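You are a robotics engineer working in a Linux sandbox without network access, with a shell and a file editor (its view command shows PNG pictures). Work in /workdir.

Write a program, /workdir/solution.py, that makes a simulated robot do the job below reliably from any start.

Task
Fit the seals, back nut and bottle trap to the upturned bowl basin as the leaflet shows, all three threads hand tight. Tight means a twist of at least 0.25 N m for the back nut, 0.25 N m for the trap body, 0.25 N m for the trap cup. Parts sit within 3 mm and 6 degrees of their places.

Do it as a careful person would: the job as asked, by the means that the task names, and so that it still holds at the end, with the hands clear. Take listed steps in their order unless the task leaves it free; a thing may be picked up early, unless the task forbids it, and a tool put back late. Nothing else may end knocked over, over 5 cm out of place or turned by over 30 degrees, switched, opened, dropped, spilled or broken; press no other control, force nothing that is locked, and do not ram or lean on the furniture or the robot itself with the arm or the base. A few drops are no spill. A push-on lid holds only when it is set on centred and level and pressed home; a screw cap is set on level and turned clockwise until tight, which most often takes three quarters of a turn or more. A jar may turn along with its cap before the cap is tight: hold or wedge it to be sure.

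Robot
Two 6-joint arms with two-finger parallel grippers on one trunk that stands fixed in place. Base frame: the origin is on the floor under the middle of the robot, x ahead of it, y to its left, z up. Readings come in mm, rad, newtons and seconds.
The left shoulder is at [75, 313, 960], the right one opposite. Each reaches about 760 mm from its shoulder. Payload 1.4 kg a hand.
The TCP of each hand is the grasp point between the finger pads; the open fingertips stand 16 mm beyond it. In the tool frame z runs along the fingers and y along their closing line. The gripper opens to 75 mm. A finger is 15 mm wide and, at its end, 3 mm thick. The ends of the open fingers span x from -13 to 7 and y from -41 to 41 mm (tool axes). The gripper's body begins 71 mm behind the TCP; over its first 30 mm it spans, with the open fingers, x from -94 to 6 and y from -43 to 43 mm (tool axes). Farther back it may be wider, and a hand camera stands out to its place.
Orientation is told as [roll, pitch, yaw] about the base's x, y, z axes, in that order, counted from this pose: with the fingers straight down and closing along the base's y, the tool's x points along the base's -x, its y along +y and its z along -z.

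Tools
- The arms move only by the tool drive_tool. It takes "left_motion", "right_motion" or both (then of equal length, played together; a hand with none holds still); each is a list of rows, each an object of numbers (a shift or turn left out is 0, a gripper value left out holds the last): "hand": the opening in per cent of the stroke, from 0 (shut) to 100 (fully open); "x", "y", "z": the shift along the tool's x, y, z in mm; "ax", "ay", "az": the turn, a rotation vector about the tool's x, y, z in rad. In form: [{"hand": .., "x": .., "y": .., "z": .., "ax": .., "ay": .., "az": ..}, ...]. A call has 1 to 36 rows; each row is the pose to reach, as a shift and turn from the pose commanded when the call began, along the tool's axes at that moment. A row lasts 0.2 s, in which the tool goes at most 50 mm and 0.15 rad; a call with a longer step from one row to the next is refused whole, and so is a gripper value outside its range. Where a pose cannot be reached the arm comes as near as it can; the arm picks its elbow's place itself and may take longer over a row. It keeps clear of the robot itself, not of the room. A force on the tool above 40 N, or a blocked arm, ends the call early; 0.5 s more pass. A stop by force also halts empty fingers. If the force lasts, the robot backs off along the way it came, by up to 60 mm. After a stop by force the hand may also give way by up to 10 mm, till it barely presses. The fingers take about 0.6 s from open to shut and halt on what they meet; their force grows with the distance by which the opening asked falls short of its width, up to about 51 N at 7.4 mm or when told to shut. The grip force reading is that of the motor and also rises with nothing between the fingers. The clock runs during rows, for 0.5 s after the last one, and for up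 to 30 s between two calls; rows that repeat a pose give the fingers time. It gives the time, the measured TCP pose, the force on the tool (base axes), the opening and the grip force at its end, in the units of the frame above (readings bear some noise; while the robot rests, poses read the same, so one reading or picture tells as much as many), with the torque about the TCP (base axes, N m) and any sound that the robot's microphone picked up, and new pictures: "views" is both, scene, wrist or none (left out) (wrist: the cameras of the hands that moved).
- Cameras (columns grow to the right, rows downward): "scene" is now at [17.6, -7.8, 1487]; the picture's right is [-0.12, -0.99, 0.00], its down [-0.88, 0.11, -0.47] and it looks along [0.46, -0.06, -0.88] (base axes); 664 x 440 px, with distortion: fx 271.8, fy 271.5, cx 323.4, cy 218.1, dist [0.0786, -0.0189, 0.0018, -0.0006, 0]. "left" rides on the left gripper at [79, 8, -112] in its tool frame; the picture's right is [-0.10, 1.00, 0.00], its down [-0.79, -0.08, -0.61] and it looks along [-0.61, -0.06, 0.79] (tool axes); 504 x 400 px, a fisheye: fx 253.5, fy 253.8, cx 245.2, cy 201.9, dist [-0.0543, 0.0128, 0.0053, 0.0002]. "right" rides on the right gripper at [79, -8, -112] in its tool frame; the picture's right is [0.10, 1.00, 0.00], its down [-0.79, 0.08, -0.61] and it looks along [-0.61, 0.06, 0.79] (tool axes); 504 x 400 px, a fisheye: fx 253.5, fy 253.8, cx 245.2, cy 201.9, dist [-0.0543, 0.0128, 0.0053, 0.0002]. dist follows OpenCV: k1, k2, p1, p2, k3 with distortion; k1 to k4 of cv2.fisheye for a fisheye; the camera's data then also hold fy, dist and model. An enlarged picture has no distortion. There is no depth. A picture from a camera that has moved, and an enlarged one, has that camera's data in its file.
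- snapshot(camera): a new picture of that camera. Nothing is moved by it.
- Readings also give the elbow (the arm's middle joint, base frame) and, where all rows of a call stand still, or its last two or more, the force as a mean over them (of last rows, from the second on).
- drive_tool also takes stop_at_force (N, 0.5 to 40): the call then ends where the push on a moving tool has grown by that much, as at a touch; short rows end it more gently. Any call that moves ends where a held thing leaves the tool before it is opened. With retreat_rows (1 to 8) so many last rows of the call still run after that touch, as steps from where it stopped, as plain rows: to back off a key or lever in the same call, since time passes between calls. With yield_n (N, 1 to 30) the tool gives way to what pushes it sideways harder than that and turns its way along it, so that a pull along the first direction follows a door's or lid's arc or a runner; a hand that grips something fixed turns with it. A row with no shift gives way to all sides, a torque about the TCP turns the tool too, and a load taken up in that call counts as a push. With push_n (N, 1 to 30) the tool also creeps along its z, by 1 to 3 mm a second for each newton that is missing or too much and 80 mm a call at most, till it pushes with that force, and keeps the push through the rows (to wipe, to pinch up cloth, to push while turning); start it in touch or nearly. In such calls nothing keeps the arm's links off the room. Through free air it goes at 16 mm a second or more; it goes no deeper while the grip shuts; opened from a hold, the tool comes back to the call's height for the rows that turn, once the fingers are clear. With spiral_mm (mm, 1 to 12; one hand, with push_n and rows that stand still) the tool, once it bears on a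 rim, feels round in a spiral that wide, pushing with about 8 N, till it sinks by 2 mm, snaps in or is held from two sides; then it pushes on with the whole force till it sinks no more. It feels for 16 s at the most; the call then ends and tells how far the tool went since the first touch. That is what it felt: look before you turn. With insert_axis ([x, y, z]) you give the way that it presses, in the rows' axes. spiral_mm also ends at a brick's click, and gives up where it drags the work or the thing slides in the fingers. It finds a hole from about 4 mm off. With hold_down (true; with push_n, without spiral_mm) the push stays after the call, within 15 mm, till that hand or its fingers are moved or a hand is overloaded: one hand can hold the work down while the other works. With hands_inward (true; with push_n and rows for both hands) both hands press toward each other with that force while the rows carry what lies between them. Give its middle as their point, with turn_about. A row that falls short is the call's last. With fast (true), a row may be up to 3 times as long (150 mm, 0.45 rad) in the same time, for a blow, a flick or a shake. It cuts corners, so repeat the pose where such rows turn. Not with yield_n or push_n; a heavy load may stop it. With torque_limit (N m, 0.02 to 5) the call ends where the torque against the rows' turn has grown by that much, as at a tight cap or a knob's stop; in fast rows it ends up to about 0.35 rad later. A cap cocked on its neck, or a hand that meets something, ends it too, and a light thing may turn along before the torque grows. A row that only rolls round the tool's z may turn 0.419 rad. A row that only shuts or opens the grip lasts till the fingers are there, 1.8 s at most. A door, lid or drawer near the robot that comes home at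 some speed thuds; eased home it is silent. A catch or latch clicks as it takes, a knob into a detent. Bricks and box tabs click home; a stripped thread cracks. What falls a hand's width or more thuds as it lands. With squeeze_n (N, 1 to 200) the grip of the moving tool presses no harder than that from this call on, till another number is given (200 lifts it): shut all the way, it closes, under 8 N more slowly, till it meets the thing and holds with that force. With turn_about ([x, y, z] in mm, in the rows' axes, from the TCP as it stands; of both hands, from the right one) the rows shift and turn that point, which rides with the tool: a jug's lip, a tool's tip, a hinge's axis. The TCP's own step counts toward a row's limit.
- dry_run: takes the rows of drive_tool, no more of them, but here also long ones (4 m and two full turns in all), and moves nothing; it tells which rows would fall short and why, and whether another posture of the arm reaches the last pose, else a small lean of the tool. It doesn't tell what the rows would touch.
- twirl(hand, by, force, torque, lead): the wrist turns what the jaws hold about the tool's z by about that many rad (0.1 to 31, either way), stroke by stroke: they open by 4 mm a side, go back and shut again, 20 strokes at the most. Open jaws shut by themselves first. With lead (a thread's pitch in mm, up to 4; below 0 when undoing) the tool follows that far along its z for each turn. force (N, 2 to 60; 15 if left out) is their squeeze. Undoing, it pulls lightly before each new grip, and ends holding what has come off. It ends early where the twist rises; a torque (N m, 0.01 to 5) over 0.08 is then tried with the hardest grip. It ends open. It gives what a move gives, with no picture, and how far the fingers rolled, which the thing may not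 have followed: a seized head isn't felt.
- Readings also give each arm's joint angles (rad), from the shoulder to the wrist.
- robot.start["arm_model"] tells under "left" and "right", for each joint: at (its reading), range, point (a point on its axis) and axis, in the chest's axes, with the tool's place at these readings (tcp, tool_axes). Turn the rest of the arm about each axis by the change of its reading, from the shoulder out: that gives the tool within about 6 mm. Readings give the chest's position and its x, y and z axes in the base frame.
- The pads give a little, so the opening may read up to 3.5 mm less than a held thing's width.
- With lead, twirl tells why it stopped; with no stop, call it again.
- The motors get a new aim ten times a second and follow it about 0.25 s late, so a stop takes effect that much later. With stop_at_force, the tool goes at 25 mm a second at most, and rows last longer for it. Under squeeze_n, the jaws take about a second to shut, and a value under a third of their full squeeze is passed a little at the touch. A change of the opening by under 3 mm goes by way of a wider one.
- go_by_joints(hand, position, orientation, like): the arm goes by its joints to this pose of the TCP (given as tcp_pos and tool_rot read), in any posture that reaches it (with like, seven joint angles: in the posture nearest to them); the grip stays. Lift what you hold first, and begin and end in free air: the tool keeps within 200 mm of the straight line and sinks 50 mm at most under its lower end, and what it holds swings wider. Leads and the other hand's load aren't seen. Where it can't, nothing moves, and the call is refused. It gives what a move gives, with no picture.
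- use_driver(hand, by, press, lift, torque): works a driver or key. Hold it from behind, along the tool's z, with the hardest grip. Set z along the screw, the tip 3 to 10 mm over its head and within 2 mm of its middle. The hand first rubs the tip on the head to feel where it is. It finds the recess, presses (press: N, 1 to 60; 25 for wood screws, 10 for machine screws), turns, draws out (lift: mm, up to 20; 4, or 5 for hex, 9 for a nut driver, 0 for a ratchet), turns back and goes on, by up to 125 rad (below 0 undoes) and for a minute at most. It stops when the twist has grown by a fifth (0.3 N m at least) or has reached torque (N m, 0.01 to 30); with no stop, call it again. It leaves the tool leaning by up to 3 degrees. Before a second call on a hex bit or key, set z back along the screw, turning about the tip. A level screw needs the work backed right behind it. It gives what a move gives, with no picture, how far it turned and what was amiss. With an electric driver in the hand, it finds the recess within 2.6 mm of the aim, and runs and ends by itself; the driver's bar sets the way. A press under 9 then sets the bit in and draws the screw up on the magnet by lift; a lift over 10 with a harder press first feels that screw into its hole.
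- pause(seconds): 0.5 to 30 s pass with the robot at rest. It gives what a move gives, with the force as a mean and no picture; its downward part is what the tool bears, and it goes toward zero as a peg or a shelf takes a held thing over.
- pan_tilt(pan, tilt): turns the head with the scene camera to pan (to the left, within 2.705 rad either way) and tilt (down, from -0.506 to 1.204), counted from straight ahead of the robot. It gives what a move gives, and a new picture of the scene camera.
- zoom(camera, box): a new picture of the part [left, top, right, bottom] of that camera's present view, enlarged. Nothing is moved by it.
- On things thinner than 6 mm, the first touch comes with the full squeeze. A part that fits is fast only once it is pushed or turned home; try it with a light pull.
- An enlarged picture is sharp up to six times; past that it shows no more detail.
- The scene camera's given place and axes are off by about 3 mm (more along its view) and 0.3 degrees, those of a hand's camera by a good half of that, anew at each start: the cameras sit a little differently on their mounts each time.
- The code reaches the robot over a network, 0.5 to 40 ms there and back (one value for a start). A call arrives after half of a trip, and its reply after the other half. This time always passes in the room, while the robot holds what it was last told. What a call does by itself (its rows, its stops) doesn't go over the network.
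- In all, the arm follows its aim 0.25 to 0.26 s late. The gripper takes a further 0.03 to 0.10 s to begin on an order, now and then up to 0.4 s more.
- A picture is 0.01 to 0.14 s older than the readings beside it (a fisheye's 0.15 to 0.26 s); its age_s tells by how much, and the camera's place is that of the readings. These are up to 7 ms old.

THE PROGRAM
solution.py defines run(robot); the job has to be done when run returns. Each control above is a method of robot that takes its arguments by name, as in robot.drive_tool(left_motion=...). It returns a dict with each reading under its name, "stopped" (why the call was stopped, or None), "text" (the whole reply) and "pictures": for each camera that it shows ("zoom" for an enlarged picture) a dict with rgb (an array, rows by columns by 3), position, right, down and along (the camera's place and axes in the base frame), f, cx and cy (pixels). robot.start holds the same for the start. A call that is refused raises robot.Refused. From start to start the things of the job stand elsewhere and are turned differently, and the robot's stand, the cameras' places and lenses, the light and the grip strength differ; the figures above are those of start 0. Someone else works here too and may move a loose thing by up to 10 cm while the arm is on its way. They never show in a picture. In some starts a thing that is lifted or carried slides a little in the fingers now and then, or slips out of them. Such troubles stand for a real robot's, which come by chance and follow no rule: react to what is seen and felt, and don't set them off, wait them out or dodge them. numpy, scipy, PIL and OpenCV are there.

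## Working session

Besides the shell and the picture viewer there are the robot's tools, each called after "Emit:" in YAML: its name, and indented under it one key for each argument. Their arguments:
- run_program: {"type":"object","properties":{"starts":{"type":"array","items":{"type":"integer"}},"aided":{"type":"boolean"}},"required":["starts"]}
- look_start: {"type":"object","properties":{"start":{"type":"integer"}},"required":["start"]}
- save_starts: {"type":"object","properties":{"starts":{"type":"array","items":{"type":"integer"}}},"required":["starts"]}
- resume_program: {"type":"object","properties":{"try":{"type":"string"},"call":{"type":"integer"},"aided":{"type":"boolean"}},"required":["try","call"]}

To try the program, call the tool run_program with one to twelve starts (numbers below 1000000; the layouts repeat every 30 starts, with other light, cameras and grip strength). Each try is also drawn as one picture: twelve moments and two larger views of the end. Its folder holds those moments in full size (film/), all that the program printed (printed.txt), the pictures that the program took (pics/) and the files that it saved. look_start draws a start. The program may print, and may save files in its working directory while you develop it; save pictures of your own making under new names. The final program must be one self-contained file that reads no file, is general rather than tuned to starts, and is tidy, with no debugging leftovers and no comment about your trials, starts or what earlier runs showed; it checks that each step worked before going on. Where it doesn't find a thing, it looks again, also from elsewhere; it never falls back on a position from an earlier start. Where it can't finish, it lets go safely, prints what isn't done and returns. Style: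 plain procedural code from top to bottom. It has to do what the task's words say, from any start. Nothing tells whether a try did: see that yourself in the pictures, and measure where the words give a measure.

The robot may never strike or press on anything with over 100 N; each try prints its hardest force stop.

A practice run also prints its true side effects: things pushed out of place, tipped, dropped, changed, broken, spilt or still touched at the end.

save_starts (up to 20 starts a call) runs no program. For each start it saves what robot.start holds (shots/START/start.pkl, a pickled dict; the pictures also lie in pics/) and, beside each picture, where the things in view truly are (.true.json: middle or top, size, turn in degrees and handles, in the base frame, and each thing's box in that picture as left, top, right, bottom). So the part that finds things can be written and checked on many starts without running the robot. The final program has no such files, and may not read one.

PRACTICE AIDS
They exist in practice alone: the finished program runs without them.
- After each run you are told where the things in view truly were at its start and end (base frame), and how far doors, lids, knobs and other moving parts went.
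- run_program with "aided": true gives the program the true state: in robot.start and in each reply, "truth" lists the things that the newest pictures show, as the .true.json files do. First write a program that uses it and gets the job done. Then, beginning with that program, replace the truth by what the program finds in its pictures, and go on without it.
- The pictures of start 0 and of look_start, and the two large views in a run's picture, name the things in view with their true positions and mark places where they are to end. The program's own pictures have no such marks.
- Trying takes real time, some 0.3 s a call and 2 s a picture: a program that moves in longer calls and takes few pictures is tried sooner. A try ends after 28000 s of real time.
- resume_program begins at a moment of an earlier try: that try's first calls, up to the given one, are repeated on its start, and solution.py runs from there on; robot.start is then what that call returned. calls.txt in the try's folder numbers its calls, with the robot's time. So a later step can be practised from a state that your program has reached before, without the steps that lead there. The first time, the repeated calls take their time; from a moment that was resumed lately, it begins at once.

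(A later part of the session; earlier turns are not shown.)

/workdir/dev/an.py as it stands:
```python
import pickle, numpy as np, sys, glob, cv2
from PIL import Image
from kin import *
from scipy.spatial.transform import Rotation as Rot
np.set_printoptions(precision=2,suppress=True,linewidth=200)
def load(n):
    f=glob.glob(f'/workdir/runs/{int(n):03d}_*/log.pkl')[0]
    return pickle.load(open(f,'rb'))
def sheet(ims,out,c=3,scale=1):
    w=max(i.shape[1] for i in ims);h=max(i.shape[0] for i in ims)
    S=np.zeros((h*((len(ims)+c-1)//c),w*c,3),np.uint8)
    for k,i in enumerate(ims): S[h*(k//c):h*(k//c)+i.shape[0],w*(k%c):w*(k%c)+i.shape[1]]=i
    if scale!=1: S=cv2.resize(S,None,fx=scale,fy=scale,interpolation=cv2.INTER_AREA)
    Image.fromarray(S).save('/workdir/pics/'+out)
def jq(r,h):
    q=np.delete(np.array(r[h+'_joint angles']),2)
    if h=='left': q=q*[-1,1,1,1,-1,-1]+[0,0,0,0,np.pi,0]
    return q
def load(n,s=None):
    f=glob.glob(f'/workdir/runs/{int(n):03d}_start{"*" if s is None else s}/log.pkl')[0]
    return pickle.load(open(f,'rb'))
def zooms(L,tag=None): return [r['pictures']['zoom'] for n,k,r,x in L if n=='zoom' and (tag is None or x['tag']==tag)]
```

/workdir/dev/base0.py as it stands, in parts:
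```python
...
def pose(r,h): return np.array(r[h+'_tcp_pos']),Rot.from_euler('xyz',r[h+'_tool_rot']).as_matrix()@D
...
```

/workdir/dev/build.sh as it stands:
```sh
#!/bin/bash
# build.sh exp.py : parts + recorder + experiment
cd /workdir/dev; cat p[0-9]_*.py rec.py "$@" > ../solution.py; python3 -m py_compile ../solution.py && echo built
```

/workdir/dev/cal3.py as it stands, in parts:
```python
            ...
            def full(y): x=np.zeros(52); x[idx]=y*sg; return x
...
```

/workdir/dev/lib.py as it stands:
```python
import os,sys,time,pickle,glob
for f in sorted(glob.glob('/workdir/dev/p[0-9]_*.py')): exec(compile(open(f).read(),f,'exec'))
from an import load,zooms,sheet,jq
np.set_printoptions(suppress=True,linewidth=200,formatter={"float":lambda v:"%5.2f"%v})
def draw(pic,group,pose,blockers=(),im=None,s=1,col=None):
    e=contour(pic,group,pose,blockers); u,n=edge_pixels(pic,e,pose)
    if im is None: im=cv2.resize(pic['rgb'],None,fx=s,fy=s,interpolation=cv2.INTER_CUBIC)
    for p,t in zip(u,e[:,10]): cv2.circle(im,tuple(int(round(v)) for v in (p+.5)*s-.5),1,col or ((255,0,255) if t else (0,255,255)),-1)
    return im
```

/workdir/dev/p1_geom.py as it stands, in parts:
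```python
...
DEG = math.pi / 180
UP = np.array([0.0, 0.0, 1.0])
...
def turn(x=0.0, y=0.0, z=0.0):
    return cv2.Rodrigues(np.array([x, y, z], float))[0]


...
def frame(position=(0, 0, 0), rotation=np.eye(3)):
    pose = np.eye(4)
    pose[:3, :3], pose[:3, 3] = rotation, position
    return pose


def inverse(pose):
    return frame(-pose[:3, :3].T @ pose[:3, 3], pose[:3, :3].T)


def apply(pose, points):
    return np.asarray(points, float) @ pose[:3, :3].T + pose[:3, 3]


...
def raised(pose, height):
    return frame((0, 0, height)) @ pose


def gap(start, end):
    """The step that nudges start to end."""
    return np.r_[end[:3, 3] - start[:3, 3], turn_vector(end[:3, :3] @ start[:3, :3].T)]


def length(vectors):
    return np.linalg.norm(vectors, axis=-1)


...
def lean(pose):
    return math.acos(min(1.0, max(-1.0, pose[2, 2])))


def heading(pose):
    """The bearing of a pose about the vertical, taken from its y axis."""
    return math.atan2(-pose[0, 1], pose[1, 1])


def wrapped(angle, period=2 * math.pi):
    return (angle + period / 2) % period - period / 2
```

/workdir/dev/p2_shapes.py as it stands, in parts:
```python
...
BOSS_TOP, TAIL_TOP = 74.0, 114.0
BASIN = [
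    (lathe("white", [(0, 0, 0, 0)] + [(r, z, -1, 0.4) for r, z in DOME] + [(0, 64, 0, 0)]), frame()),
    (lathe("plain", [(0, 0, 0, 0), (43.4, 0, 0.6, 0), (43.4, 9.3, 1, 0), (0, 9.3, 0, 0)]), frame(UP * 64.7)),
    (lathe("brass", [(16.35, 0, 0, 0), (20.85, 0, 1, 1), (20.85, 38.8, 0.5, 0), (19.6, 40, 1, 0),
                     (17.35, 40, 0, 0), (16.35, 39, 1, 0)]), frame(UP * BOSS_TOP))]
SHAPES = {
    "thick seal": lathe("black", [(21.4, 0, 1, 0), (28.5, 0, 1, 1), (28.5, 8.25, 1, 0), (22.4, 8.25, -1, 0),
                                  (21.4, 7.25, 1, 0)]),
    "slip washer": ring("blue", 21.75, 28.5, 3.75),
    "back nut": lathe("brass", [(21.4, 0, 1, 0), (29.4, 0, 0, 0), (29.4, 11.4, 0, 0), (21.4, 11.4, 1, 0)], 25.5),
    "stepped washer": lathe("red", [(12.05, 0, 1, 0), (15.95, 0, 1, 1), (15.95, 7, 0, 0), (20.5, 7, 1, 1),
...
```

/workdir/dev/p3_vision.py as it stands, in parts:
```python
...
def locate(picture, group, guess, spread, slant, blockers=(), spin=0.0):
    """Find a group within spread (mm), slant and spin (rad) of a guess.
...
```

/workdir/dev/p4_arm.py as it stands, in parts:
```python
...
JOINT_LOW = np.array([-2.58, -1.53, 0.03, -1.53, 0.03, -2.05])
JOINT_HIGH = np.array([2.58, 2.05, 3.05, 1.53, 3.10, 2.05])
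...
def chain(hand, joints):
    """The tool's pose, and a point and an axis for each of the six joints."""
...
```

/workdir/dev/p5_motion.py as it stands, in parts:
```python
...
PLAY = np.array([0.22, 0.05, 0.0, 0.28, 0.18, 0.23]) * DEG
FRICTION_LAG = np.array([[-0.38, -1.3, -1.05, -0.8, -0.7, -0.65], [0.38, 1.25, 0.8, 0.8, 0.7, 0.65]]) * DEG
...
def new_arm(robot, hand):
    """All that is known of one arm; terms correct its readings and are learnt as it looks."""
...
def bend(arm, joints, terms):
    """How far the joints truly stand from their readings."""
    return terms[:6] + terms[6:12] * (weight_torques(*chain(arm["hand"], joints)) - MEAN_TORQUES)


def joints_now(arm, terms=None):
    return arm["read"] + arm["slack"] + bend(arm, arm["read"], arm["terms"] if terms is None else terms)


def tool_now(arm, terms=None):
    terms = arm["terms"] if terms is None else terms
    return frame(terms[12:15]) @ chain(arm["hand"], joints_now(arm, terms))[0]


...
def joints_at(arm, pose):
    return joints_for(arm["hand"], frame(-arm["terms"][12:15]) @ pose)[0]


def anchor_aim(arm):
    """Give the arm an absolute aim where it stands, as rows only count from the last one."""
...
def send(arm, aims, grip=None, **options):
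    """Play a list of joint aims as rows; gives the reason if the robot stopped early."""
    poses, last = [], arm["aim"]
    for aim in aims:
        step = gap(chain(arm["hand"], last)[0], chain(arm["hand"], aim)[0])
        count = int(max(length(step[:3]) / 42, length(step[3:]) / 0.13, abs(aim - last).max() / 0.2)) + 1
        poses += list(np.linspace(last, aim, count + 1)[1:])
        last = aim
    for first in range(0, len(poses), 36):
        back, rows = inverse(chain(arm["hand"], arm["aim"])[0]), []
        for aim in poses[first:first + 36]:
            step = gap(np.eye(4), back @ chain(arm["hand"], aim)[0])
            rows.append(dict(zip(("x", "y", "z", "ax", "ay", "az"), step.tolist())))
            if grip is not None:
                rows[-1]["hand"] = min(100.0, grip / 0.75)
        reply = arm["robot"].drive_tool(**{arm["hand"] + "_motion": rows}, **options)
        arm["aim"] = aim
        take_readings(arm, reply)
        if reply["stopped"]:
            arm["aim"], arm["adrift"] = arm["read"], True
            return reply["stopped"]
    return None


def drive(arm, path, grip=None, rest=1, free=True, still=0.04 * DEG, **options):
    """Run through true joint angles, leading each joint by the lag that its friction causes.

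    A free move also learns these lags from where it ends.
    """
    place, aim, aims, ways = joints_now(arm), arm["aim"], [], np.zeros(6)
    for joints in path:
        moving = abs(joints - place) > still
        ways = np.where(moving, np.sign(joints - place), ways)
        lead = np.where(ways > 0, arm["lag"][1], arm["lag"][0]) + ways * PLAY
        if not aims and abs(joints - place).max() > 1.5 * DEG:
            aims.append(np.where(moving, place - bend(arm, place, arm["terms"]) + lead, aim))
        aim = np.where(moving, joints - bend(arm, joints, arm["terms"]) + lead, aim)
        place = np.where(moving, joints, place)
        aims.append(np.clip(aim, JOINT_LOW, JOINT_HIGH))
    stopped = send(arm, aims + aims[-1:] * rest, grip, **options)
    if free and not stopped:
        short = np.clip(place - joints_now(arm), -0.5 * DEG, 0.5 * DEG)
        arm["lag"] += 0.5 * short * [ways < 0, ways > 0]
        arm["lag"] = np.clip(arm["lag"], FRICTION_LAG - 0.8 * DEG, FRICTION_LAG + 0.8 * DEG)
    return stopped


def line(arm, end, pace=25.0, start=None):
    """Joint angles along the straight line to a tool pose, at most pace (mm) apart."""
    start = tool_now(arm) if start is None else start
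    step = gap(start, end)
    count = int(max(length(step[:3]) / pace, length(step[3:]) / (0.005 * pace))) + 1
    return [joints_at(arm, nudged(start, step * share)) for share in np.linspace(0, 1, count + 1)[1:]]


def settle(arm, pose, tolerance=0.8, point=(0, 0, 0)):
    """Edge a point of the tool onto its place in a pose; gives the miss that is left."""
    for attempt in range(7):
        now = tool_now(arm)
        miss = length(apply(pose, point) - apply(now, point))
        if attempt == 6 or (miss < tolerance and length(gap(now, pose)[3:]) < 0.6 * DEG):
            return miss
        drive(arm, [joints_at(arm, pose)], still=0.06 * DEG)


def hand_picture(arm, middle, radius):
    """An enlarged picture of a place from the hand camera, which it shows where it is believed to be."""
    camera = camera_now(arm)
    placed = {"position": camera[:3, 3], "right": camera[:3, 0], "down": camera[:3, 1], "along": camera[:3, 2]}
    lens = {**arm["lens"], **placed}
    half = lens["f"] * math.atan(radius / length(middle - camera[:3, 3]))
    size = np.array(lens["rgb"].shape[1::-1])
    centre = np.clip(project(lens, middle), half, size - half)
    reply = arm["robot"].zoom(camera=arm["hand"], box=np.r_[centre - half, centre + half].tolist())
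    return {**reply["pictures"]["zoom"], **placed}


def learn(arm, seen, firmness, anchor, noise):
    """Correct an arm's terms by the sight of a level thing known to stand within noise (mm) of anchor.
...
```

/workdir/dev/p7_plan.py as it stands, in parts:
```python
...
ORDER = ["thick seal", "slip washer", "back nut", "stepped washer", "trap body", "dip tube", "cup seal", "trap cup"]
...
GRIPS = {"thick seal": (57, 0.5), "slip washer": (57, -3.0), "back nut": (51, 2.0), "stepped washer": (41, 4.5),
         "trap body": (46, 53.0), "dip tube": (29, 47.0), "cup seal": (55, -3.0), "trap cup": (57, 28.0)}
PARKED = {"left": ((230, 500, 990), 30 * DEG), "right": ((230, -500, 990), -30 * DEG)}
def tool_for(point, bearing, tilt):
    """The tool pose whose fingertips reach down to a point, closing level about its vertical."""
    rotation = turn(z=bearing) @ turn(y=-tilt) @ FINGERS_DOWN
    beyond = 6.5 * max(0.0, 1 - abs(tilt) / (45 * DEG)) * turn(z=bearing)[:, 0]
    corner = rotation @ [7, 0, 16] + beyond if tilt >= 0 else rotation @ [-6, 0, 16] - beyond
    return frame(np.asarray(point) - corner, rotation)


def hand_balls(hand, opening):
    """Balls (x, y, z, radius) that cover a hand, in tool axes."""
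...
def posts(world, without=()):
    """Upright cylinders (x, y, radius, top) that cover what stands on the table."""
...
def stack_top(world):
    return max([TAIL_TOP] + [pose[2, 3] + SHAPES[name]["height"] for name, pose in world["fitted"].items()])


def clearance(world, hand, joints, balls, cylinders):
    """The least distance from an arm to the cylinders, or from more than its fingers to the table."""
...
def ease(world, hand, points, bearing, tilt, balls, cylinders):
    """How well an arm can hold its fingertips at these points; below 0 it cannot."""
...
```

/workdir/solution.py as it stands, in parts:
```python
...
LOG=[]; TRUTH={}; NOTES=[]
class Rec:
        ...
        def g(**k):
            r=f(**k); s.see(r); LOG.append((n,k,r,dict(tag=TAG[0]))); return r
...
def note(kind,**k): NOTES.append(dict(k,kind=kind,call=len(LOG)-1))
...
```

Emit:
run_program:
  starts: [3,7,0]
  aided: true

```text
start 3: the program ran to its end; ended at 221 s after 192 calls; force stops 0; side effects: none; picture: runs/009_start3/film.png
truly, at the start (base frame, mm): thick seal middle [363.0, 267.0, 729.0], turned 111.0 degrees; slip washer middle [493.0, 230.0, 742.0], turned -90.0 degrees; stepped washer middle [493.0, 155.0, 745.0], turned -90.0 degrees; dip tube middle [531.0, -361.0, 756.0], turned -78.0 degrees; cup seal middle [492.0, 80.0, 742.0], turned -90.0 degrees; back nut middle [623.0, 81.0, 731.0], turned -108.0 degrees; trap body middle [607.0, -295.0, 758.0], turned -173.0 degrees; trap cup middle [463.0, -281.0, 751.0], turned 127.0 degrees; bowl basin middle [535.0, -100.0, 782.0], turned -90.0 degrees; washer board middle [493.0, 155.0, 732.0], turned -90.0 degrees
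truly, at the end (base frame, mm): thick seal middle [363.0, 267.0, 729.0], turned 111.0 degrees; slip washer middle [493.0, 230.0, 742.0], turned -90.0 degrees; stepped washer middle [493.0, 155.0, 745.0], turned -90.0 degrees; dip tube middle [531.0, -361.0, 756.0], turned -78.0 degrees; cup seal middle [492.0, 80.0, 742.0], turned -90.0 degrees; back nut middle [623.0, 81.0, 731.0], turned -108.0 degrees; trap body middle [607.0, -295.0, 758.0], turned -173.0 degrees; trap cup middle [463.0, -281.0, 751.0], turned 127.0 degrees; bowl basin middle [535.0, -100.0, 782.0], turned -90.0 degrees; washer board middle [493.0, 155.0, 732.0], turned -90.0 degrees; leaflet middle [863.0, -46.0, 858.0], turned -85.0 degrees

start 7: the program ran to its end; ended at 228 s after 192 calls; force stops 0; side effects: none; picture: runs/009_start7/film.png
truly, at the start (base frame, mm): thick seal middle [674.0, 319.0, 729.0], turned 10.0 degrees; slip washer middle [469.0, 308.0, 742.0], turned -86.0 degrees; stepped washer middle [473.0, 233.0, 745.0], turned -86.0 degrees; dip tube middle [364.0, -259.0, 756.0], turned 67.0 degrees; cup seal middle [478.0, 158.0, 742.0], turned -86.0 degrees; back nut middle [376.0, 229.0, 731.0], turned 11.0 degrees; trap body middle [578.0, -234.0, 758.0], turned 170.0 degrees; trap cup middle [571.0, -371.0, 751.0], turned -106.0 degrees; bowl basin middle [535.0, -50.0, 782.0], turned -90.0 degrees; washer board middle [473.0, 233.0, 732.0], turned -86.0 degrees
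truly, at the end (base frame, mm): thick seal middle [674.0, 319.0, 729.0], turned 10.0 degrees; slip washer middle [469.0, 308.0, 742.0], turned -86.0 degrees; stepped washer middle [473.0, 233.0, 745.0], turned -86.0 degrees; dip tube middle [364.0, -259.0, 756.0], turned 67.0 degrees; cup seal middle [478.0, 158.0, 742.0], turned -86.0 degrees; back nut middle [376.0, 229.0, 731.0], turned 11.0 degrees; trap body middle [578.0, -234.0, 758.0], turned 170.0 degrees; trap cup middle [571.0, -371.0, 751.0], turned -106.0 degrees; bowl basin middle [535.0, -50.0, 782.0], turned -90.0 degrees; leaflet middle [801.0, 18.0, 858.0], turned -96.0 degrees; washer board middle [473.0, 233.0, 732.0], turned -86.0 degrees

start 0: the program ran to its end; ended at 232 s after 192 calls; force stops 0; side effects: none; picture: runs/009_start0/film.png
truly, at the start (base frame, mm): thick seal middle [587.0, 323.0, 729.0], turned 126.0 degrees; slip washer middle [470.0, 298.0, 742.0], turned -93.0 degrees; stepped washer middle [465.0, 223.0, 745.0], turned -93.0 degrees; dip tube middle [515.0, -248.0, 756.0], turned 88.0 degrees; cup seal middle [461.0, 148.0, 742.0], turned -93.0 degrees; back nut middle [639.0, 197.0, 731.0], turned 86.0 degrees; trap body middle [376.0, -239.0, 758.0], turned -27.0 degrees; trap cup middle [466.0, -437.0, 751.0], turned 5.0 degrees; bowl basin middle [535.0, -50.0, 782.0], turned -90.0 degrees; washer board middle [465.0, 223.0, 732.0], turned -93.0 degrees
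truly, at the end (base frame, mm): thick seal middle [587.0, 323.0, 729.0], turned 126.0 degrees; slip washer middle [470.0, 298.0, 742.0], turned -93.0 degrees; stepped washer middle [465.0, 223.0, 745.0], turned -93.0 degrees; dip tube middle [515.0, -248.0, 756.0], turned 88.0 degrees; cup seal middle [461.0, 148.0, 742.0], turned -93.0 degrees; back nut middle [639.0, 197.0, 731.0], turned 86.0 degrees; trap body middle [376.0, -239.0, 758.0], turned -27.0 degrees; trap cup middle [466.0, -437.0, 751.0], turned 5.0 degrees; bowl basin middle [535.0, -50.0, 782.0], turned -90.0 degrees; leaflet middle [803.0, -38.0, 858.0], turned -84.0 degrees; washer board middle [465.0, 223.0, 732.0], turned -93.0 degrees
```

```bash
cd /workdir/dev; python3 -c "import matplotlib" ; cat > t2.py <<'EOF'
from lib import *
N=[dict(n,s=s) for s in (3,7,0) for n in pickle.load(open(f'../runs/009_start{s}/notes.pkl','rb'))]
im=np.full((840,1260,3),255,np.uint8)
for j in range(6):
    ox,oy=420*(j%3)+210,420*(j//3)+210; sc=85 if j in(1,2) else 120
    for v in np.arange(-2,2.1,.5):
        cv2.line(im,(ox+int(v*sc),oy-200),(ox+int(v*sc),oy+200),(220,220,220)) if abs(v*sc)<205 else 0; cv2.line(im,(ox-200,oy+int(v*sc)),(ox+200,oy+int(v*sc)),(220,220,220)) if abs(v*sc)<205 else 0
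    cv2.line(im,(ox,oy-200),(ox,oy+200),(0,0,0)); cv2.line(im,(ox-200,oy),(ox+200,oy),(0,0,0)); cv2.putText(im,f'J{j+1}',(ox-200,oy-180),0,.6,(0,0,0))
    for n in N:
        if n['amp'][j]: cv2.circle(im,(ox+int(n['amp'][j]/DEG*sc),oy-int(n['d'][j]/DEG*sc)),3,[(255,0,0),(0,160,0),(0,0,255)][n['n']-1],-1 if n['s']==3 else 1)
    idle=np.array([n['d'][j]/DEG for n in N if not n['amp'][j]]); print(j+1,'idle sd',idle.std(),'max',abs(idle).max())
cv2.imwrite('../pics/a.png',im[...,::-1])
EOF
rm -f ../pics/a.png; python3 t2.py
```

```text
1 idle sd 0.060436980982725146 max 0.2291831180523295
2 idle sd 0.033882522046243216 max 0.11459155902616475
3 idle sd 0.031177718094317082 max 0.2864788975654182
4 idle sd 0.030531211726846176 max 0.11459155902616475
5 idle sd 0.035013640914678325 max 0.11459155902616475
6 idle sd 0.0272880988315071 max 0.11459155902616475Traceback (most recent call last):
  File "<string>", line 1, in <module>
    import matplotlib
ModuleNotFoundError: No module named 'matplotlib'
```

View /workdir/pics/a.png

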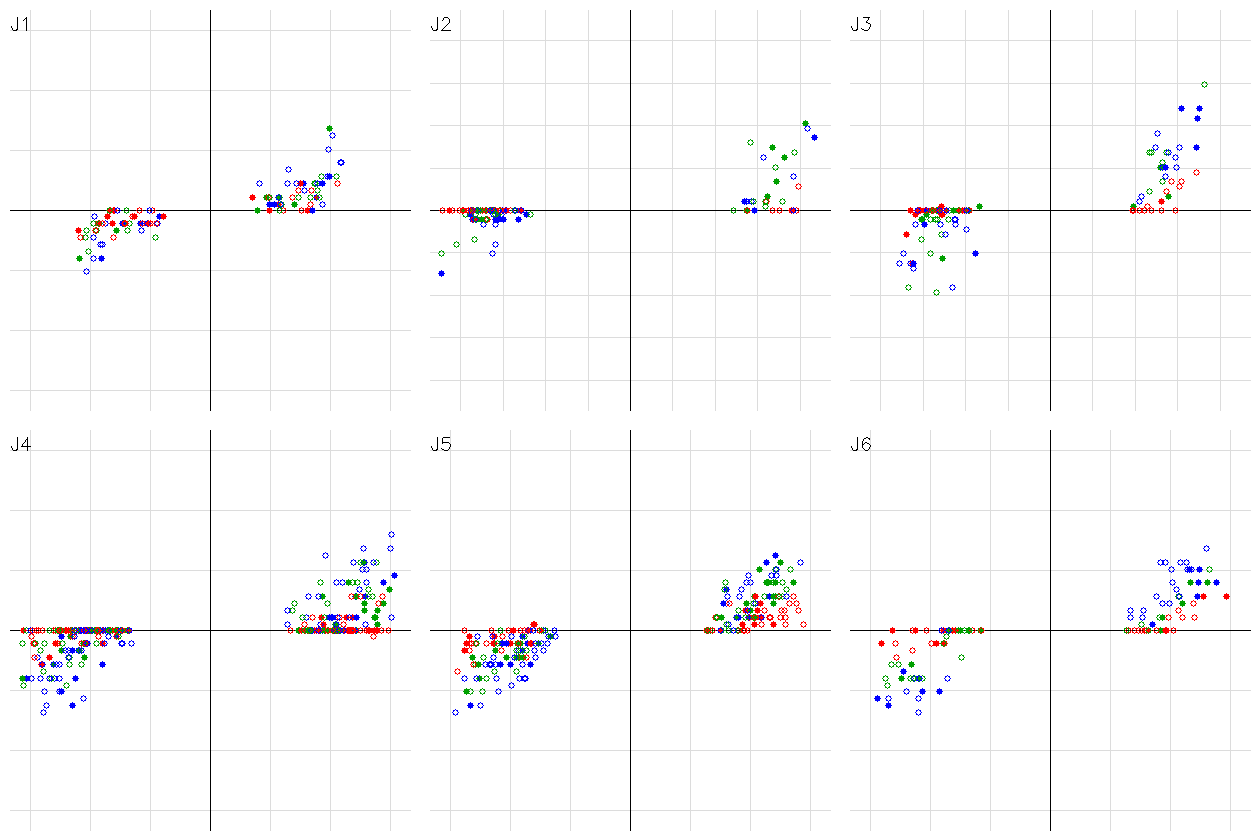

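```bash
cd /workdir/dev; python3 - <<'EOF'
s=open('p5_motion.py').read()
a=s.index('def drive('); b=s.index('def line(')
s=s[:a]+'''def drive(arm, path, grip=None, hold=2, free=True, **options):
    """Run through true joint angles, leading each joint by the lag that its friction causes.

    A free move ends with the aims taken back to where friction holds the joints still,
    and learns the lags from where it ends.
    """
    place, aims, ways = joints_now(arm), [], np.zeros(6)
    for joints in path:
        moving = abs(joints - place) > 0.1 * DEG
        ways = np.where(moving, np.sign(joints - place), ways)
        lead = np.choose(ways.astype(int), [arm["lag"].mean(0), arm["lag"][1], arm["lag"][0]], mode="wrap")
        if not aims:
            aims.append(arm["read"] + lead)
        place = np.where(moving, joints, place)
        rest = place - bend(arm, place, arm["terms"]) - np.where(ways == 0, arm["slack"], -ways * PLAY)
        aims.append(rest + lead)
    stopped = send(arm, aims + aims[-1:] * hold + [rest + arm["lag"].mean(0)] * free, grip, **options)
    if free and not stopped:
        arm["lag"] += 0.25 * np.clip(place - joints_now(arm), -0.6 * DEG, 0.6 * DEG) * [ways < 0, ways > 0]
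        arm["lag"] = np.clip(arm["lag"], FRICTION_LAG - 0.6 * DEG, FRICTION_LAG + 0.6 * DEG)
    return stopped


'''+s[b:]
a=s.index('def settle('); b=s.index('def hand_picture(')
s=s[:a]+'''def settle(arm, pose, tolerance=0.7, point=(0, 0, 8)):
    """Edge a point of the tool onto its place in a pose by short pulses, mostly of the wrist."""
    weights = np.array([1, 1, 0.5, 45, 45, 30])
    reluctance = np.diag([130, 170, 130, 25, 25, 25])
    extra = np.zeros((2, 6))
    for _ in range(12):
        now = tool_now(arm)
        miss = gap(now @ frame(point), pose @ frame(point)) * weights
        if length(miss[:3]) < tolerance and length(miss[3:]) < tolerance:
            break
        _, points, axes = chain(arm["hand"], joints_now(arm))
        slopes = np.c_[np.cross(axes, apply(now, point) - points), axes].T * weights[:, None]
        step = np.linalg.lstsq(np.vstack([slopes, reluctance]), np.r_[miss, np.zeros(6)], rcond=None)[0]
        step *= length(slopes.T) * abs(step) > 0.45 * tolerance * (abs(step) < abs(step).max())
        side = np.array([step < 0, step > 0])
        lead = ((arm["lag"] + extra) * side).sum(0) + np.sign(step) * PLAY + arm["slack"] * (step != 0)
        before, rest = joints_now(arm), arm["read"] + step + arm["lag"].mean(0)
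        if send(arm, [np.where(step != 0, arm["read"] + step + lead, rest)] * 3 + [rest]):
            break
        share = (joints_now(arm) - before) / np.where(step != 0, step, 1)
        extra += side * np.sign(step) * np.select([share < 0.4, share > 1.5], [0.15 * DEG, -0.15 * DEG])


'''+s[b:]
s=s.replace("        poses += list(np.linspace(last, aim, count + 1)[1:])","        poses += list(np.linspace(last, np.clip(aim, JOINT_LOW, JOINT_HIGH), count + 1)[1:])")
open('p5_motion.py','w').write(s)
EOF
cat > e1.py <<'EOF'
def main(robot):
    arms={h:new_arm(robot,h) for h in ('left','right')}
    for h,a in arms.items():
        anchor_aim(a)
        p,b=PARKED[h]; drive(a,line(a,tool_for(p,b,0),45))
    a=arms['right']; rng=np.random.default_rng(0)
    for i in range(14):
        T=tool_for(np.array((500,-150,900))+rng.uniform(-30,30,3),0.3+rng.uniform(-.5,.5),rng.uniform(20,40)*DEG)
        drive(a,line(a,T,30))
        g0=gap(tool_now(a),T); n=len(LOG); settle(a,T,0.6); g=gap(tool_now(a),T); n=len(LOG)-n
        d=[]
        for k in range(1,3):
            T2=raised(T,-8*k); drive(a,[joints_at(a,T2)]); g2=gap(tool_now(a),T2); d+=list(g2[:3])
        print(g0[:3],n,g[:3],np.degrees(g[3:]),np.round(d,1))
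    print(np.degrees(a['lag']),a['reply']['t'])
EOF
./build.sh e1.py
```

```text
built
```

Emit:
run_program:
  starts: [3,7]
  aided: true

```text
start 3: the program ran to its end; ended at 183 s after 120 calls; force stops 0; side effects: none; picture: runs/010_start3/film.png
truly, at the start (base frame, mm): thick seal middle [363.0, 267.0, 729.0], turned 111.0 degrees; slip washer middle [493.0, 230.0, 742.0], turned -90.0 degrees; stepped washer middle [493.0, 155.0, 745.0], turned -90.0 degrees; dip tube middle [531.0, -361.0, 756.0], turned -78.0 degrees; cup seal middle [492.0, 80.0, 742.0], turned -90.0 degrees; back nut middle [623.0, 81.0, 731.0], turned -108.0 degrees; trap body middle [607.0, -295.0, 758.0], turned -173.0 degrees; trap cup middle [463.0, -281.0, 751.0], turned 127.0 degrees; bowl basin middle [535.0, -100.0, 782.0], turned -90.0 degrees; washer board middle [493.0, 155.0, 732.0], turned -90.0 degrees
truly, at the end (base frame, mm): thick seal middle [363.0, 267.0, 729.0], turned 111.0 degrees; slip washer middle [493.0, 230.0, 742.0], turned -90.0 degrees; stepped washer middle [493.0, 155.0, 745.0], turned -90.0 degrees; dip tube middle [531.0, -361.0, 756.0], turned -78.0 degrees; cup seal middle [492.0, 80.0, 742.0], turned -90.0 degrees; back nut middle [623.0, 81.0, 731.0], turned -108.0 degrees; trap body middle [607.0, -295.0, 758.0], turned -173.0 degrees; trap cup middle [463.0, -281.0, 751.0], turned 127.0 degrees; bowl basin middle [535.0, -100.0, 782.0], turned -90.0 degrees; washer board middle [493.0, 155.0, 732.0], turned -90.0 degrees; leaflet middle [863.0, -46.0, 858.0], turned -85.0 degrees
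[-0.13  1.83  2.16] 8 [ 0.1  -0.44 -0.34] [ 0.27 -0.25 -0.23] [ 1.9  0.2 -0.3  1.1 -0.   0.7]
[ 0.31 -0.63  1.66] 2 [-0.14  0.23 -0.66] [0.08 0.46 0.27] [ 2.5 -0.1  1.2 -0.  -0.9 -0.2]
[-0.26 -1.89 -0.19] 8 [0.48 0.12 0.47] [-0.21 -0.35 -0.05] [ 0.2 -0.6  0.2  1.6 -0.2  0.9]
[1.39 0.02 4.54] 9 [0.11 0.18 0.05] [-0.09  0.05  0.05] [ 0.7  0.6 -1.5 -0.9 -0.1 -0.9]
[-1.47 -1.66 -2.53] 6 [-0.12 -0.08 -0.22] [-0.06 -0.5   0.09] [-0.8  1.3 -1.   1.3 -0.6  1.8]
[ 0.1   2.19 -1.42] 1 [ 0.34 -0.1   0.45] [-0.39 -0.17  0.  ] [ 0.3  0.5  1.4 -0.8 -0.1 -0.4]
[1.72 0.41 0.76] 8 [-0.07  0.2  -0.4 ] [ 0.    0.17 -0.07] [ 1.2  0.4  0.9  0.8  0.3 -0.4]
[-1.58  0.22 -3.45] 5 [ 0.17 -0.02  0.84] [ 0.22 -0.24 -0.13] [ 0.8  0.1  1.5 -0.1 -0.1  0.1]
[2.48 0.02 1.21] 8 [ 0.48 -0.13  0.33] [ 0.04 -0.18  0.15] [ 0.6  0.2 -1.   0.1 -0.3  1.6]
[-1.25 -0.05  1.85] 3 [-0.29  0.29 -0.16] [ 0.16 -0.45 -0.17] [-1.  -0.1 -2.9 -0.   0.4  1.6]
[ 0.69  0.26 -1.19] 1 [0.49 0.19 0.5 ] [-0.23  0.47 -0.13] [ 0.  -0.   1.3  0.8  0.3  0.4]
[ 0.69 -1.71 -1.1 ] 2 [ 0.26 -0.32 -0.16] [0.41 0.35 0.06] [ 0.6 -1.5  1.7 -0.8 -0.4  0.9]
[-0.39  0.76  0.36] 1 [-0.05 -0.35  0.34] [-0.16 -0.16  0.04] [-1.1  0.3  1.1 -2.6 -1.1 -4.3]
[-2.78 -0.87 -2.6 ] 12 [ 0.98 -0.17  1.24] [ 0.33 -0.84 -0.02] [ 0.4 -0.3  3.2  0.3 -0.4  2.9]
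[[-0.54 -1.43 -1.47 -0.9  -0.79 -0.8 ]
 [ 0.42  1.32  0.63  1.17  0.76  0.88]] 183.3

start 7: the program ran to its end; ended at 141 s after 86 calls; force stops 0; side effects: none; picture: runs/010_start7/film.png
truly, at the start (base frame, mm): thick seal middle [674.0, 319.0, 729.0], turned 10.0 degrees; slip washer middle [469.0, 308.0, 742.0], turned -86.0 degrees; stepped washer middle [473.0, 233.0, 745.0], turned -86.0 degrees; dip tube middle [364.0, -259.0, 756.0], turned 67.0 degrees; cup seal middle [478.0, 158.0, 742.0], turned -86.0 degrees; back nut middle [376.0, 229.0, 731.0], turned 11.0 degrees; trap body middle [578.0, -234.0, 758.0], turned 170.0 degrees; trap cup middle [571.0, -371.0, 751.0], turned -106.0 degrees; bowl basin middle [535.0, -50.0, 782.0], turned -90.0 degrees; washer board middle [473.0, 233.0, 732.0], turned -86.0 degrees
truly, at the end (base frame, mm): thick seal middle [674.0, 319.0, 729.0], turned 10.0 degrees; slip washer middle [469.0, 308.0, 742.0], turned -86.0 degrees; stepped washer middle [473.0, 233.0, 745.0], turned -86.0 degrees; dip tube middle [364.0, -259.0, 756.0], turned 67.0 degrees; cup seal middle [478.0, 158.0, 742.0], turned -86.0 degrees; back nut middle [376.0, 229.0, 731.0], turned 11.0 degrees; trap body middle [578.0, -234.0, 758.0], turned 170.0 degrees; trap cup middle [571.0, -371.0, 751.0], turned -106.0 degrees; bowl basin middle [535.0, -50.0, 782.0], turned -90.0 degrees; leaflet middle [801.0, 18.0, 858.0], turned -96.0 degrees; washer board middle [473.0, 233.0, 732.0], turned -86.0 degrees
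[2.37 0.12 2.72] 4 [-0.21 -0.   -0.38] [-0.05  0.14 -0.08] [1.2 0.6 0.3 1.3 0.6 0.6]
[ 0.02 -0.81  1.05] 2 [ 0.12 -0.47  0.52] [0.04 0.1  0.  ] [ 1.7 -0.1  0.4  1.4 -0.2  0.8]
[ 0.51 -1.1   0.08] 1 [0.19 0.13 0.04] [0.18 0.37 0.02] [ 0.1 -0.1  0.7  0.2 -0.  -0.8]
[ 0.56 -1.2  -0.06] 2 [-0.   0.1 -0.6] [0.31 0.17 0.08] [-0.3 -0.4  1.3 -0.4 -0.5  0.5]
[-1.09  0.11 -0.72] 6 [-0.28 -0.34 -0.67] [ 0.18  0.01 -0.06] [-0.1  0.1  1.   0.4  0.2 -0. ]
[ 0.73  0.18 -2.55] 2 [ 0.54  0.1  -0.51] [-0.28  0.44 -0.03] [ 0.6 -0.3  0.6  1.3 -0.   2. ]
[-0.03  0.38 -0.69] 0 [-0.03  0.38 -0.69] [0.01 0.09 0.18] [ 0.6  0.7  0.8 -0.1  0.1  0.9]
[-3.05 -0.66 -3.61] 2 [-0.3   0.17 -0.15] [ 0.06 -0.43  0.02] [ 0.4  0.4  1.  -1.1 -0.1 -2.8]
[ 2.16  0.53 -0.91] 8 [ 0.31 -0.01  0.56] [ 0.11 -0.06 -0.05] [-0.2 -0.2  0.9 -0.2 -0.2 -0.7]
[0.24 0.27 1.9 ] 1 [0.17 0.24 0.99] [-0.11 -0.15  0.06] [ 0.6  0.9  2.5 -0.1  0.7  1.5]
[-0.55 -1.59 -0.91] 4 [ 0.07 -0.38 -0.66] [-0.16  0.08  0.22] [-1.3 -0.6 -0.2 -1.  -0.4  1.9]
[ 0.27 -0.13 -0.06] 0 [ 0.27 -0.13 -0.06] [-0.13 -0.06 -0.01] [-0.3  0.7  0.9 -0.7 -1.  -0.1]
[1.27 0.13 1.93] 3 [-0.07 -0.26  0.28] [-0.06  0.16  0.01] [ 0.7 -0.   0.2  0.7 -0.  -0.8]
[ 0.59 -0.38 -1.06] 5 [-0.08  0.3  -0.89] [-0.36  0.32 -0.17] [ 0.5  0.6  1.5 -0.5  0.4 -1.5]
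[[-0.44 -1.5  -1.5  -0.89 -0.71 -0.8 ]
 [ 0.38  1.29  0.67  1.11  0.72  0.62]] 140.5
```

```bash
cd /workdir/dev; cat >> p7_plan.py <<'EOF'
def best_bearing(world, hand, tilt, points, opening, without, bearings):
    """The easiest of these bearings for holding the fingertips at the points, and its ease."""
    balls, cylinders = hand_balls(hand, opening), posts(world, without)
    return max((ease(world, hand, points, bearing, tilt, balls, cylinders), bearing) for bearing in bearings)


def pick_points(world, name):
    place = world["loose"][name][:3, 3]
    return [place + UP * GRIPS[name][1], place + UP * (SHAPES[name]["height"] + 35)]


def pick_bearings(world, name):
    if name == "back nut":
        return heading(world["loose"][name]) + (30 + 60 * np.arange(6)) * DEG
    if world["loose"][name][2, 3] > world["basin"][2, 3] + 8:
        return world["ribs"] + np.add.outer([35, 45, 55], 90 * np.arange(4)).ravel() * DEG
    return np.arange(-150, 151, 10) * DEG


def fit_points(world, name):
    mouth, seat = mouth_and_seat(world, name)
    return [world["basin"][:3, 3] + UP * (height + GRIPS[name][1]) for height in (mouth + 25, seat + 4)]


def mouth_and_seat(world, name):
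    """Heights over the table of a part's underside where it meets the stack, and where it ends."""
    level = {other: pose[2, 3] for other, pose in world["fitted"].items()}
    if name in ORDER[:3]:
        return TAIL_TOP, BOSS_TOP + sum(SHAPES[other]["height"] for other in ORDER[:ORDER.index(name)])
    if name == "stepped washer":
        return TAIL_TOP, TAIL_TOP - 7
    if name == "trap body":
        return TAIL_TOP + 4, TAIL_TOP - 10
    body = level["trap body"]
    if name == "dip tube":
        return body + 66.2, body + 25
    return stack_top(world), body + (49.8 if name == "cup seal" else 53)


def plan_move(world, name, hands=("left", "right")):
    """The easiest way to take a part straight to the stack: ease, hand, tilt and both bearings."""
    plans = []
    for hand in hands:
        for tilt in np.arange(15, 56, 5) * DEG:
            taking, bearing = best_bearing(world, hand, tilt, pick_points(world, name), 75, [name],
                                           pick_bearings(world, name))
            if taking > 0:
                fitting, onto = best_bearing(world, hand, tilt, fit_points(world, name), 75, [name, "stack"],
                                             np.arange(-150, 151, 10) * DEG)
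                plans.append((min(taking, fitting) * (1 - abs(tilt - 28 * DEG)), hand, tilt, bearing, onto))
    return max(plans, default=(-1.0, None, 0.0, 0.0, 0.0))


EOF
cat > p8_job.py <<'EOF'
# ---------------------------------------------------------------- handling

def travel(arm, world, goal, held=None, without=()):
    """Go to a tool pose: straight up, across by the joints at the lowest clear height, straight down."""
    start, cylinders = tool_now(arm), posts(world, without)
    balls = hand_balls(arm["hand"], arm["opening"])
    balls[:, 3] += 1
    if held is not None:
        balls = np.vstack([balls, np.r_[apply(held, UP * 20), 36]])
    routes = []
    for height in min(start[2, 3], goal[2, 3]) + np.arange(0, 300, 20):
        first, last = (raised(pose, max(0.0, height - pose[2, 3])) for pose in (start, goal))
        ends = joints_at(arm, first), joints_at(arm, last)
        across = np.linspace(*ends, int(max(abs(ends[1] - ends[0]) / [0.07, 0.07, 0.09, 0.12, 0.12, 0.12])) + 2)
        room = min(clearance(world, arm["hand"], joints, balls, cylinders) for joints in across)
        routes.append((room, line(arm, first, 20) + [ends[0]] + list(across) + [ends[1]] + line(arm, goal, 15, last)))
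        if room > 25:
            break
    return drive(arm, max(routes, key=lambda route: route[0])[1])


def park(arm, world):
    travel(arm, world, tool_for(*PARKED[arm["hand"]], 0.0))


def fingers(arm):
    return [({"tint": "plain", "opening": arm["opening"]}, tool_now(arm))]


def set_grip(arm, opening, force=None):
    options = {"squeeze_n": force} if force else {}
    return send(arm, [arm["aim"]] * 4, grip=opening, **options)


def stack_group(world):
    return BASIN + [(SHAPES[name], pose) for name, pose in world["fitted"].items()]


def see_stack(arm, world, picture, stack, spread, blockers=()):
    """The basin's pose as this arm sees it, or None."""
    seen, quality, firmness = locate(picture, stack_group(world), stack, spread, spread * 0.25 * DEG,
                                     fingers(arm) + list(blockers))
    note('stack',pic=picture,seen=seen,guess=stack,q=quality,F=firmness,tool=tool_now(arm),hand=arm['hand'],opening=arm['opening'],fitted=dict(world['fitted']),blockers=[b[1] for b in blockers])
    print('  stack',gap(stack,seen)[:3],np.degrees(gap(stack,seen)[3:5]),round(quality,2))
    return (seen, firmness) if quality > 0.4 else None


def calibrate(arm, world):
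    """Learn how an arm's readings err, from views of the basin."""
    top = world["basin"][:3, 3] + UP * stack_top(world)
    balls, cylinders = hand_balls(arm["hand"], 75), posts(world)
    views = [(bearing, tilt) for bearing in np.arange(-90, 91, 10) * DEG for tilt in np.arange(15, 60, 10) * DEG
             if ease(world, arm["hand"], [top + UP * 60], bearing, tilt, balls, cylinders) > 0.1]
    for index, spread in ((len(views) // 2, 24), (len(views) // 6, 12), (-1 - len(views) // 6, 10)) if views else ():
        travel(arm, world, tool_for(top + UP * 60, *views[index]))
        sight = see_stack(arm, world, hand_picture(arm, top - UP * 25, 65 + spread), world["basin"], spread)
        if sight:
            learn(arm, *sight, world["basin"][:3, 3], 1.0)


def pick(arm, world, name, bearing, tilt):
    """Take a loose part; gives its pose in the tool's axes, or None."""
    shape, (width, hold) = SHAPES[name], GRIPS[name]
    group, place = [(shape, frame())], world["loose"][name]
    set_grip(arm, 75)
    travel(arm, world, tool_for(place[:3, 3] + UP * (shape["height"] + 30), bearing, tilt))
    for spread, rise in ((14, 12), (5, None)):
        picture = hand_picture(arm, apply(place, UP * shape["height"] / 2), shape["radius"] + shape["height"] / 3 + spread + 8)
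        seen, quality, firmness = locate(picture, group, place, spread, 1.5 * DEG, fingers(arm), 8 * DEG if shape["flats"] else 0)
        note('part',name=name,pic=picture,seen=seen,guess=place,q=quality,F=firmness,tool=tool_now(arm),hand=arm['hand'],opening=arm['opening'])
        print('  part',name,gap(place,seen)[:3],np.degrees(gap(place,seen)[3:]),round(quality,2))
        if quality < 0.4:
            return None
        place = learn(arm, seen, firmness, world["loose"][name][:3, 3], 2.5)
        if shape["flats"]:
            bearing += wrapped(heading(place) + 30 * DEG - bearing, 60 * DEG)
        if rise:
            drive(arm, line(arm, tool_for(place[:3, 3] + UP * (max(hold, shape["height"] - 10) + rise), bearing, tilt), 8))
    goal = tool_for(place[:3, 3] + UP * hold, bearing, tilt)
    drive(arm, line(arm, goal, 5))
    settle(arm, goal, 1.0)
    set_grip(arm, 0, 35)
    held = inverse(tool_now(arm)) @ place
    held[1, 3] = 0
    print('  grip',arm['opening'],arm['reply'][arm['hand']+'_finger_force'],gap(tool_now(arm),goal)[:3])
    if abs(arm["opening"] - width) > 5:
        return None
    del world["loose"][name]
    drive(arm, line(arm, raised(tool_now(arm), 30), 8))
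    return see_held(arm, name, held, hand_picture(arm, apply(tool_now(arm) @ held, UP * shape["height"] / 2), 48), 5, 8 * DEG)


def see_held(arm, name, held, picture, spread, slant, blockers=()):
    tool = tool_now(arm)
    seen, quality, firmness = locate(picture, [(SHAPES[name], frame())], tool @ held, spread, slant, fingers(arm) + list(blockers))
    note('held',name=name,pic=picture,seen=seen,guess=tool@held,q=quality,F=firmness,tool=tool,hand=arm['hand'],opening=arm['opening'])
    print('  held',gap(held,inverse(tool)@seen)[:3],np.degrees(gap(held,inverse(tool)@seen)[3:]),round(quality,2),arm['opening'])
    return inverse(tool) @ seen if quality > 0.35 else None


def carrying_pose(held, stack, height, bearing, tilt):
    """The tool pose that puts a held part on the stack's axis with its underside at a height."""
    rotation = tool_for(np.zeros(3), bearing, tilt)[:3, :3]
    rotation = turn(*np.cross(rotation @ held[:3, 2], stack[:3, 2])) @ rotation
    return frame(apply(stack, UP * height) - rotation @ held[:3, 3], rotation)


def line_up(arm, world, name, held, bearing, tilt, height):
    """Bring a held part onto the stack's axis at a height, by sight; gives its hold and the stack's pose."""
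    stack, shape = world["basin"], SHAPES[name]
    travel(arm, world, carrying_pose(held, stack, height + 20, bearing, tilt), held)
    for attempt in range(5):
        part = tool_now(arm) @ held
        picture = hand_picture(arm, apply(stack, UP * (height - 12 + shape["height"] / 3)), 62 + shape["height"] / 3)
        sight = see_stack(arm, world, picture, stack, 4 if attempt else 8, [(shape, part)])
        held = see_held(arm, name, held, picture, 3, 3 * DEG, [(s, sight[0] @ p) for s, p in stack_group(world)])
        stack = learn(arm, *sight, world["basin"][:3, 3], 1.2)
        off = inverse(stack) @ tool_now(arm) @ held
        print('  off',off[:3,3]-UP*height,np.degrees(off[:2,2]))
        if attempt and length(off[:2, 3]) < 0.6 and lean(off) < 1.2 * DEG:
            break
        goal = carrying_pose(held, stack, height, bearing, tilt)
        if not attempt:
            drive(arm, line(arm, goal, 6))
        settle(arm, goal, 0.5, held[:3, 3])
    return held, stack


EOF
cat > ex.py <<'EOF'
def truth_world(robot):
    T=TRUTH
    world={'basin':frame([*T['bowl basin']['centre'][:2],725]),'fitted':{},'loose':{},'fixtures':np.zeros((0,4))}
    for n in ORDER: world['loose'][n]=frame([*T[n]['centre'][:2],T[n]['foot_top_z'][0]],turn(z=T[n]['yaw']*DEG))
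    world['ribs']=T['washer board']['yaw']*DEG
    return world
def start_up(robot):
    arms={h:new_arm(robot,h) for h in ('left','right')}
    for h,a in arms.items():
        anchor_aim(a)
        p,b=PARKED[h]; drive(a,line(a,tool_for(p,b,0),45))
    r=robot.pan_tilt(pan=-0.1,tilt=1.0)
    return arms,truth_world(robot)
def tr(n):
    t=TRUTH[n]; return n,t['centre'],t['yaw'],t['tilt'],t['foot_top_z']
def state(arm,tag=''):
    r=arm['reply'];h=arm['hand']
    print('  ',tag,'lag',np.degrees(arm['aim']-arm['read']),'F',r[h+'_force'],'M',r[h+'_ft_torque'],'w',arm['opening'],r['stopped'])
def snap(arm,world,stack,height,tag):
    pic=hand_picture(arm,apply(stack,UP*height),65); note('snap',pic=pic,tag=tag,tool=tool_now(arm),hand=arm['hand'],opening=arm['opening'],stack=stack); return pic
def save_state(**k): note('state',data=pickle.dumps({n:({h:{kk:vv for kk,vv in a.items() if kk not in('robot',)} for h,a in v.items()} if n=='arms' else v) for n,v in k.items()}))
EOF
cat > e3.py <<'EOF'
def main(robot):
    arms,world=start_up(robot)
    used=set(); last=None
    for name in ORDER[:3]:
        plan=plan_move(world,name); print(name,plan[:2],np.degrees(plan[2:]))
        _,hand,tilt,bearing,onto=plan; arm=arms[hand]
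        if last not in (None,hand): park(arms[last],world)
        last=hand
        if hand not in used: calibrate(arm,world); used.add(hand)
        held=pick(arm,world,name,bearing,tilt)
        if held is None: return
        mouth,seat=mouth_and_seat(world,name)
        held,stack=line_up(arm,world,name,held,onto,tilt,mouth+2.5)
        print('  truth',tr(name))
        if name=='back nut':
            save_state(arms=arms,world=world,held=held,stack=stack,plan=plan); print('CALL',len(LOG)-1); return
        for h in (mouth-4,mouth-12,seat+max(1,2-GRIPS[name][1])):
            goal=carrying_pose(held,stack,h,onto,tilt); drive(arm,line(arm,goal,3),free=False)
            print('  down',gap(goal,tool_now(arm))[:3]); snap(arm,world,stack,h,name); print('  truth',tr(name))
        set_grip(arm,75); drive(arm,line(arm,raised(tool_now(arm),55),10)); snap(arm,world,stack,seat+10,name); print('  truth',tr(name))
        world['fitted'][name]=frame(UP*seat)
EOF
./build.sh ex.py e3.py
```

```text
built
```

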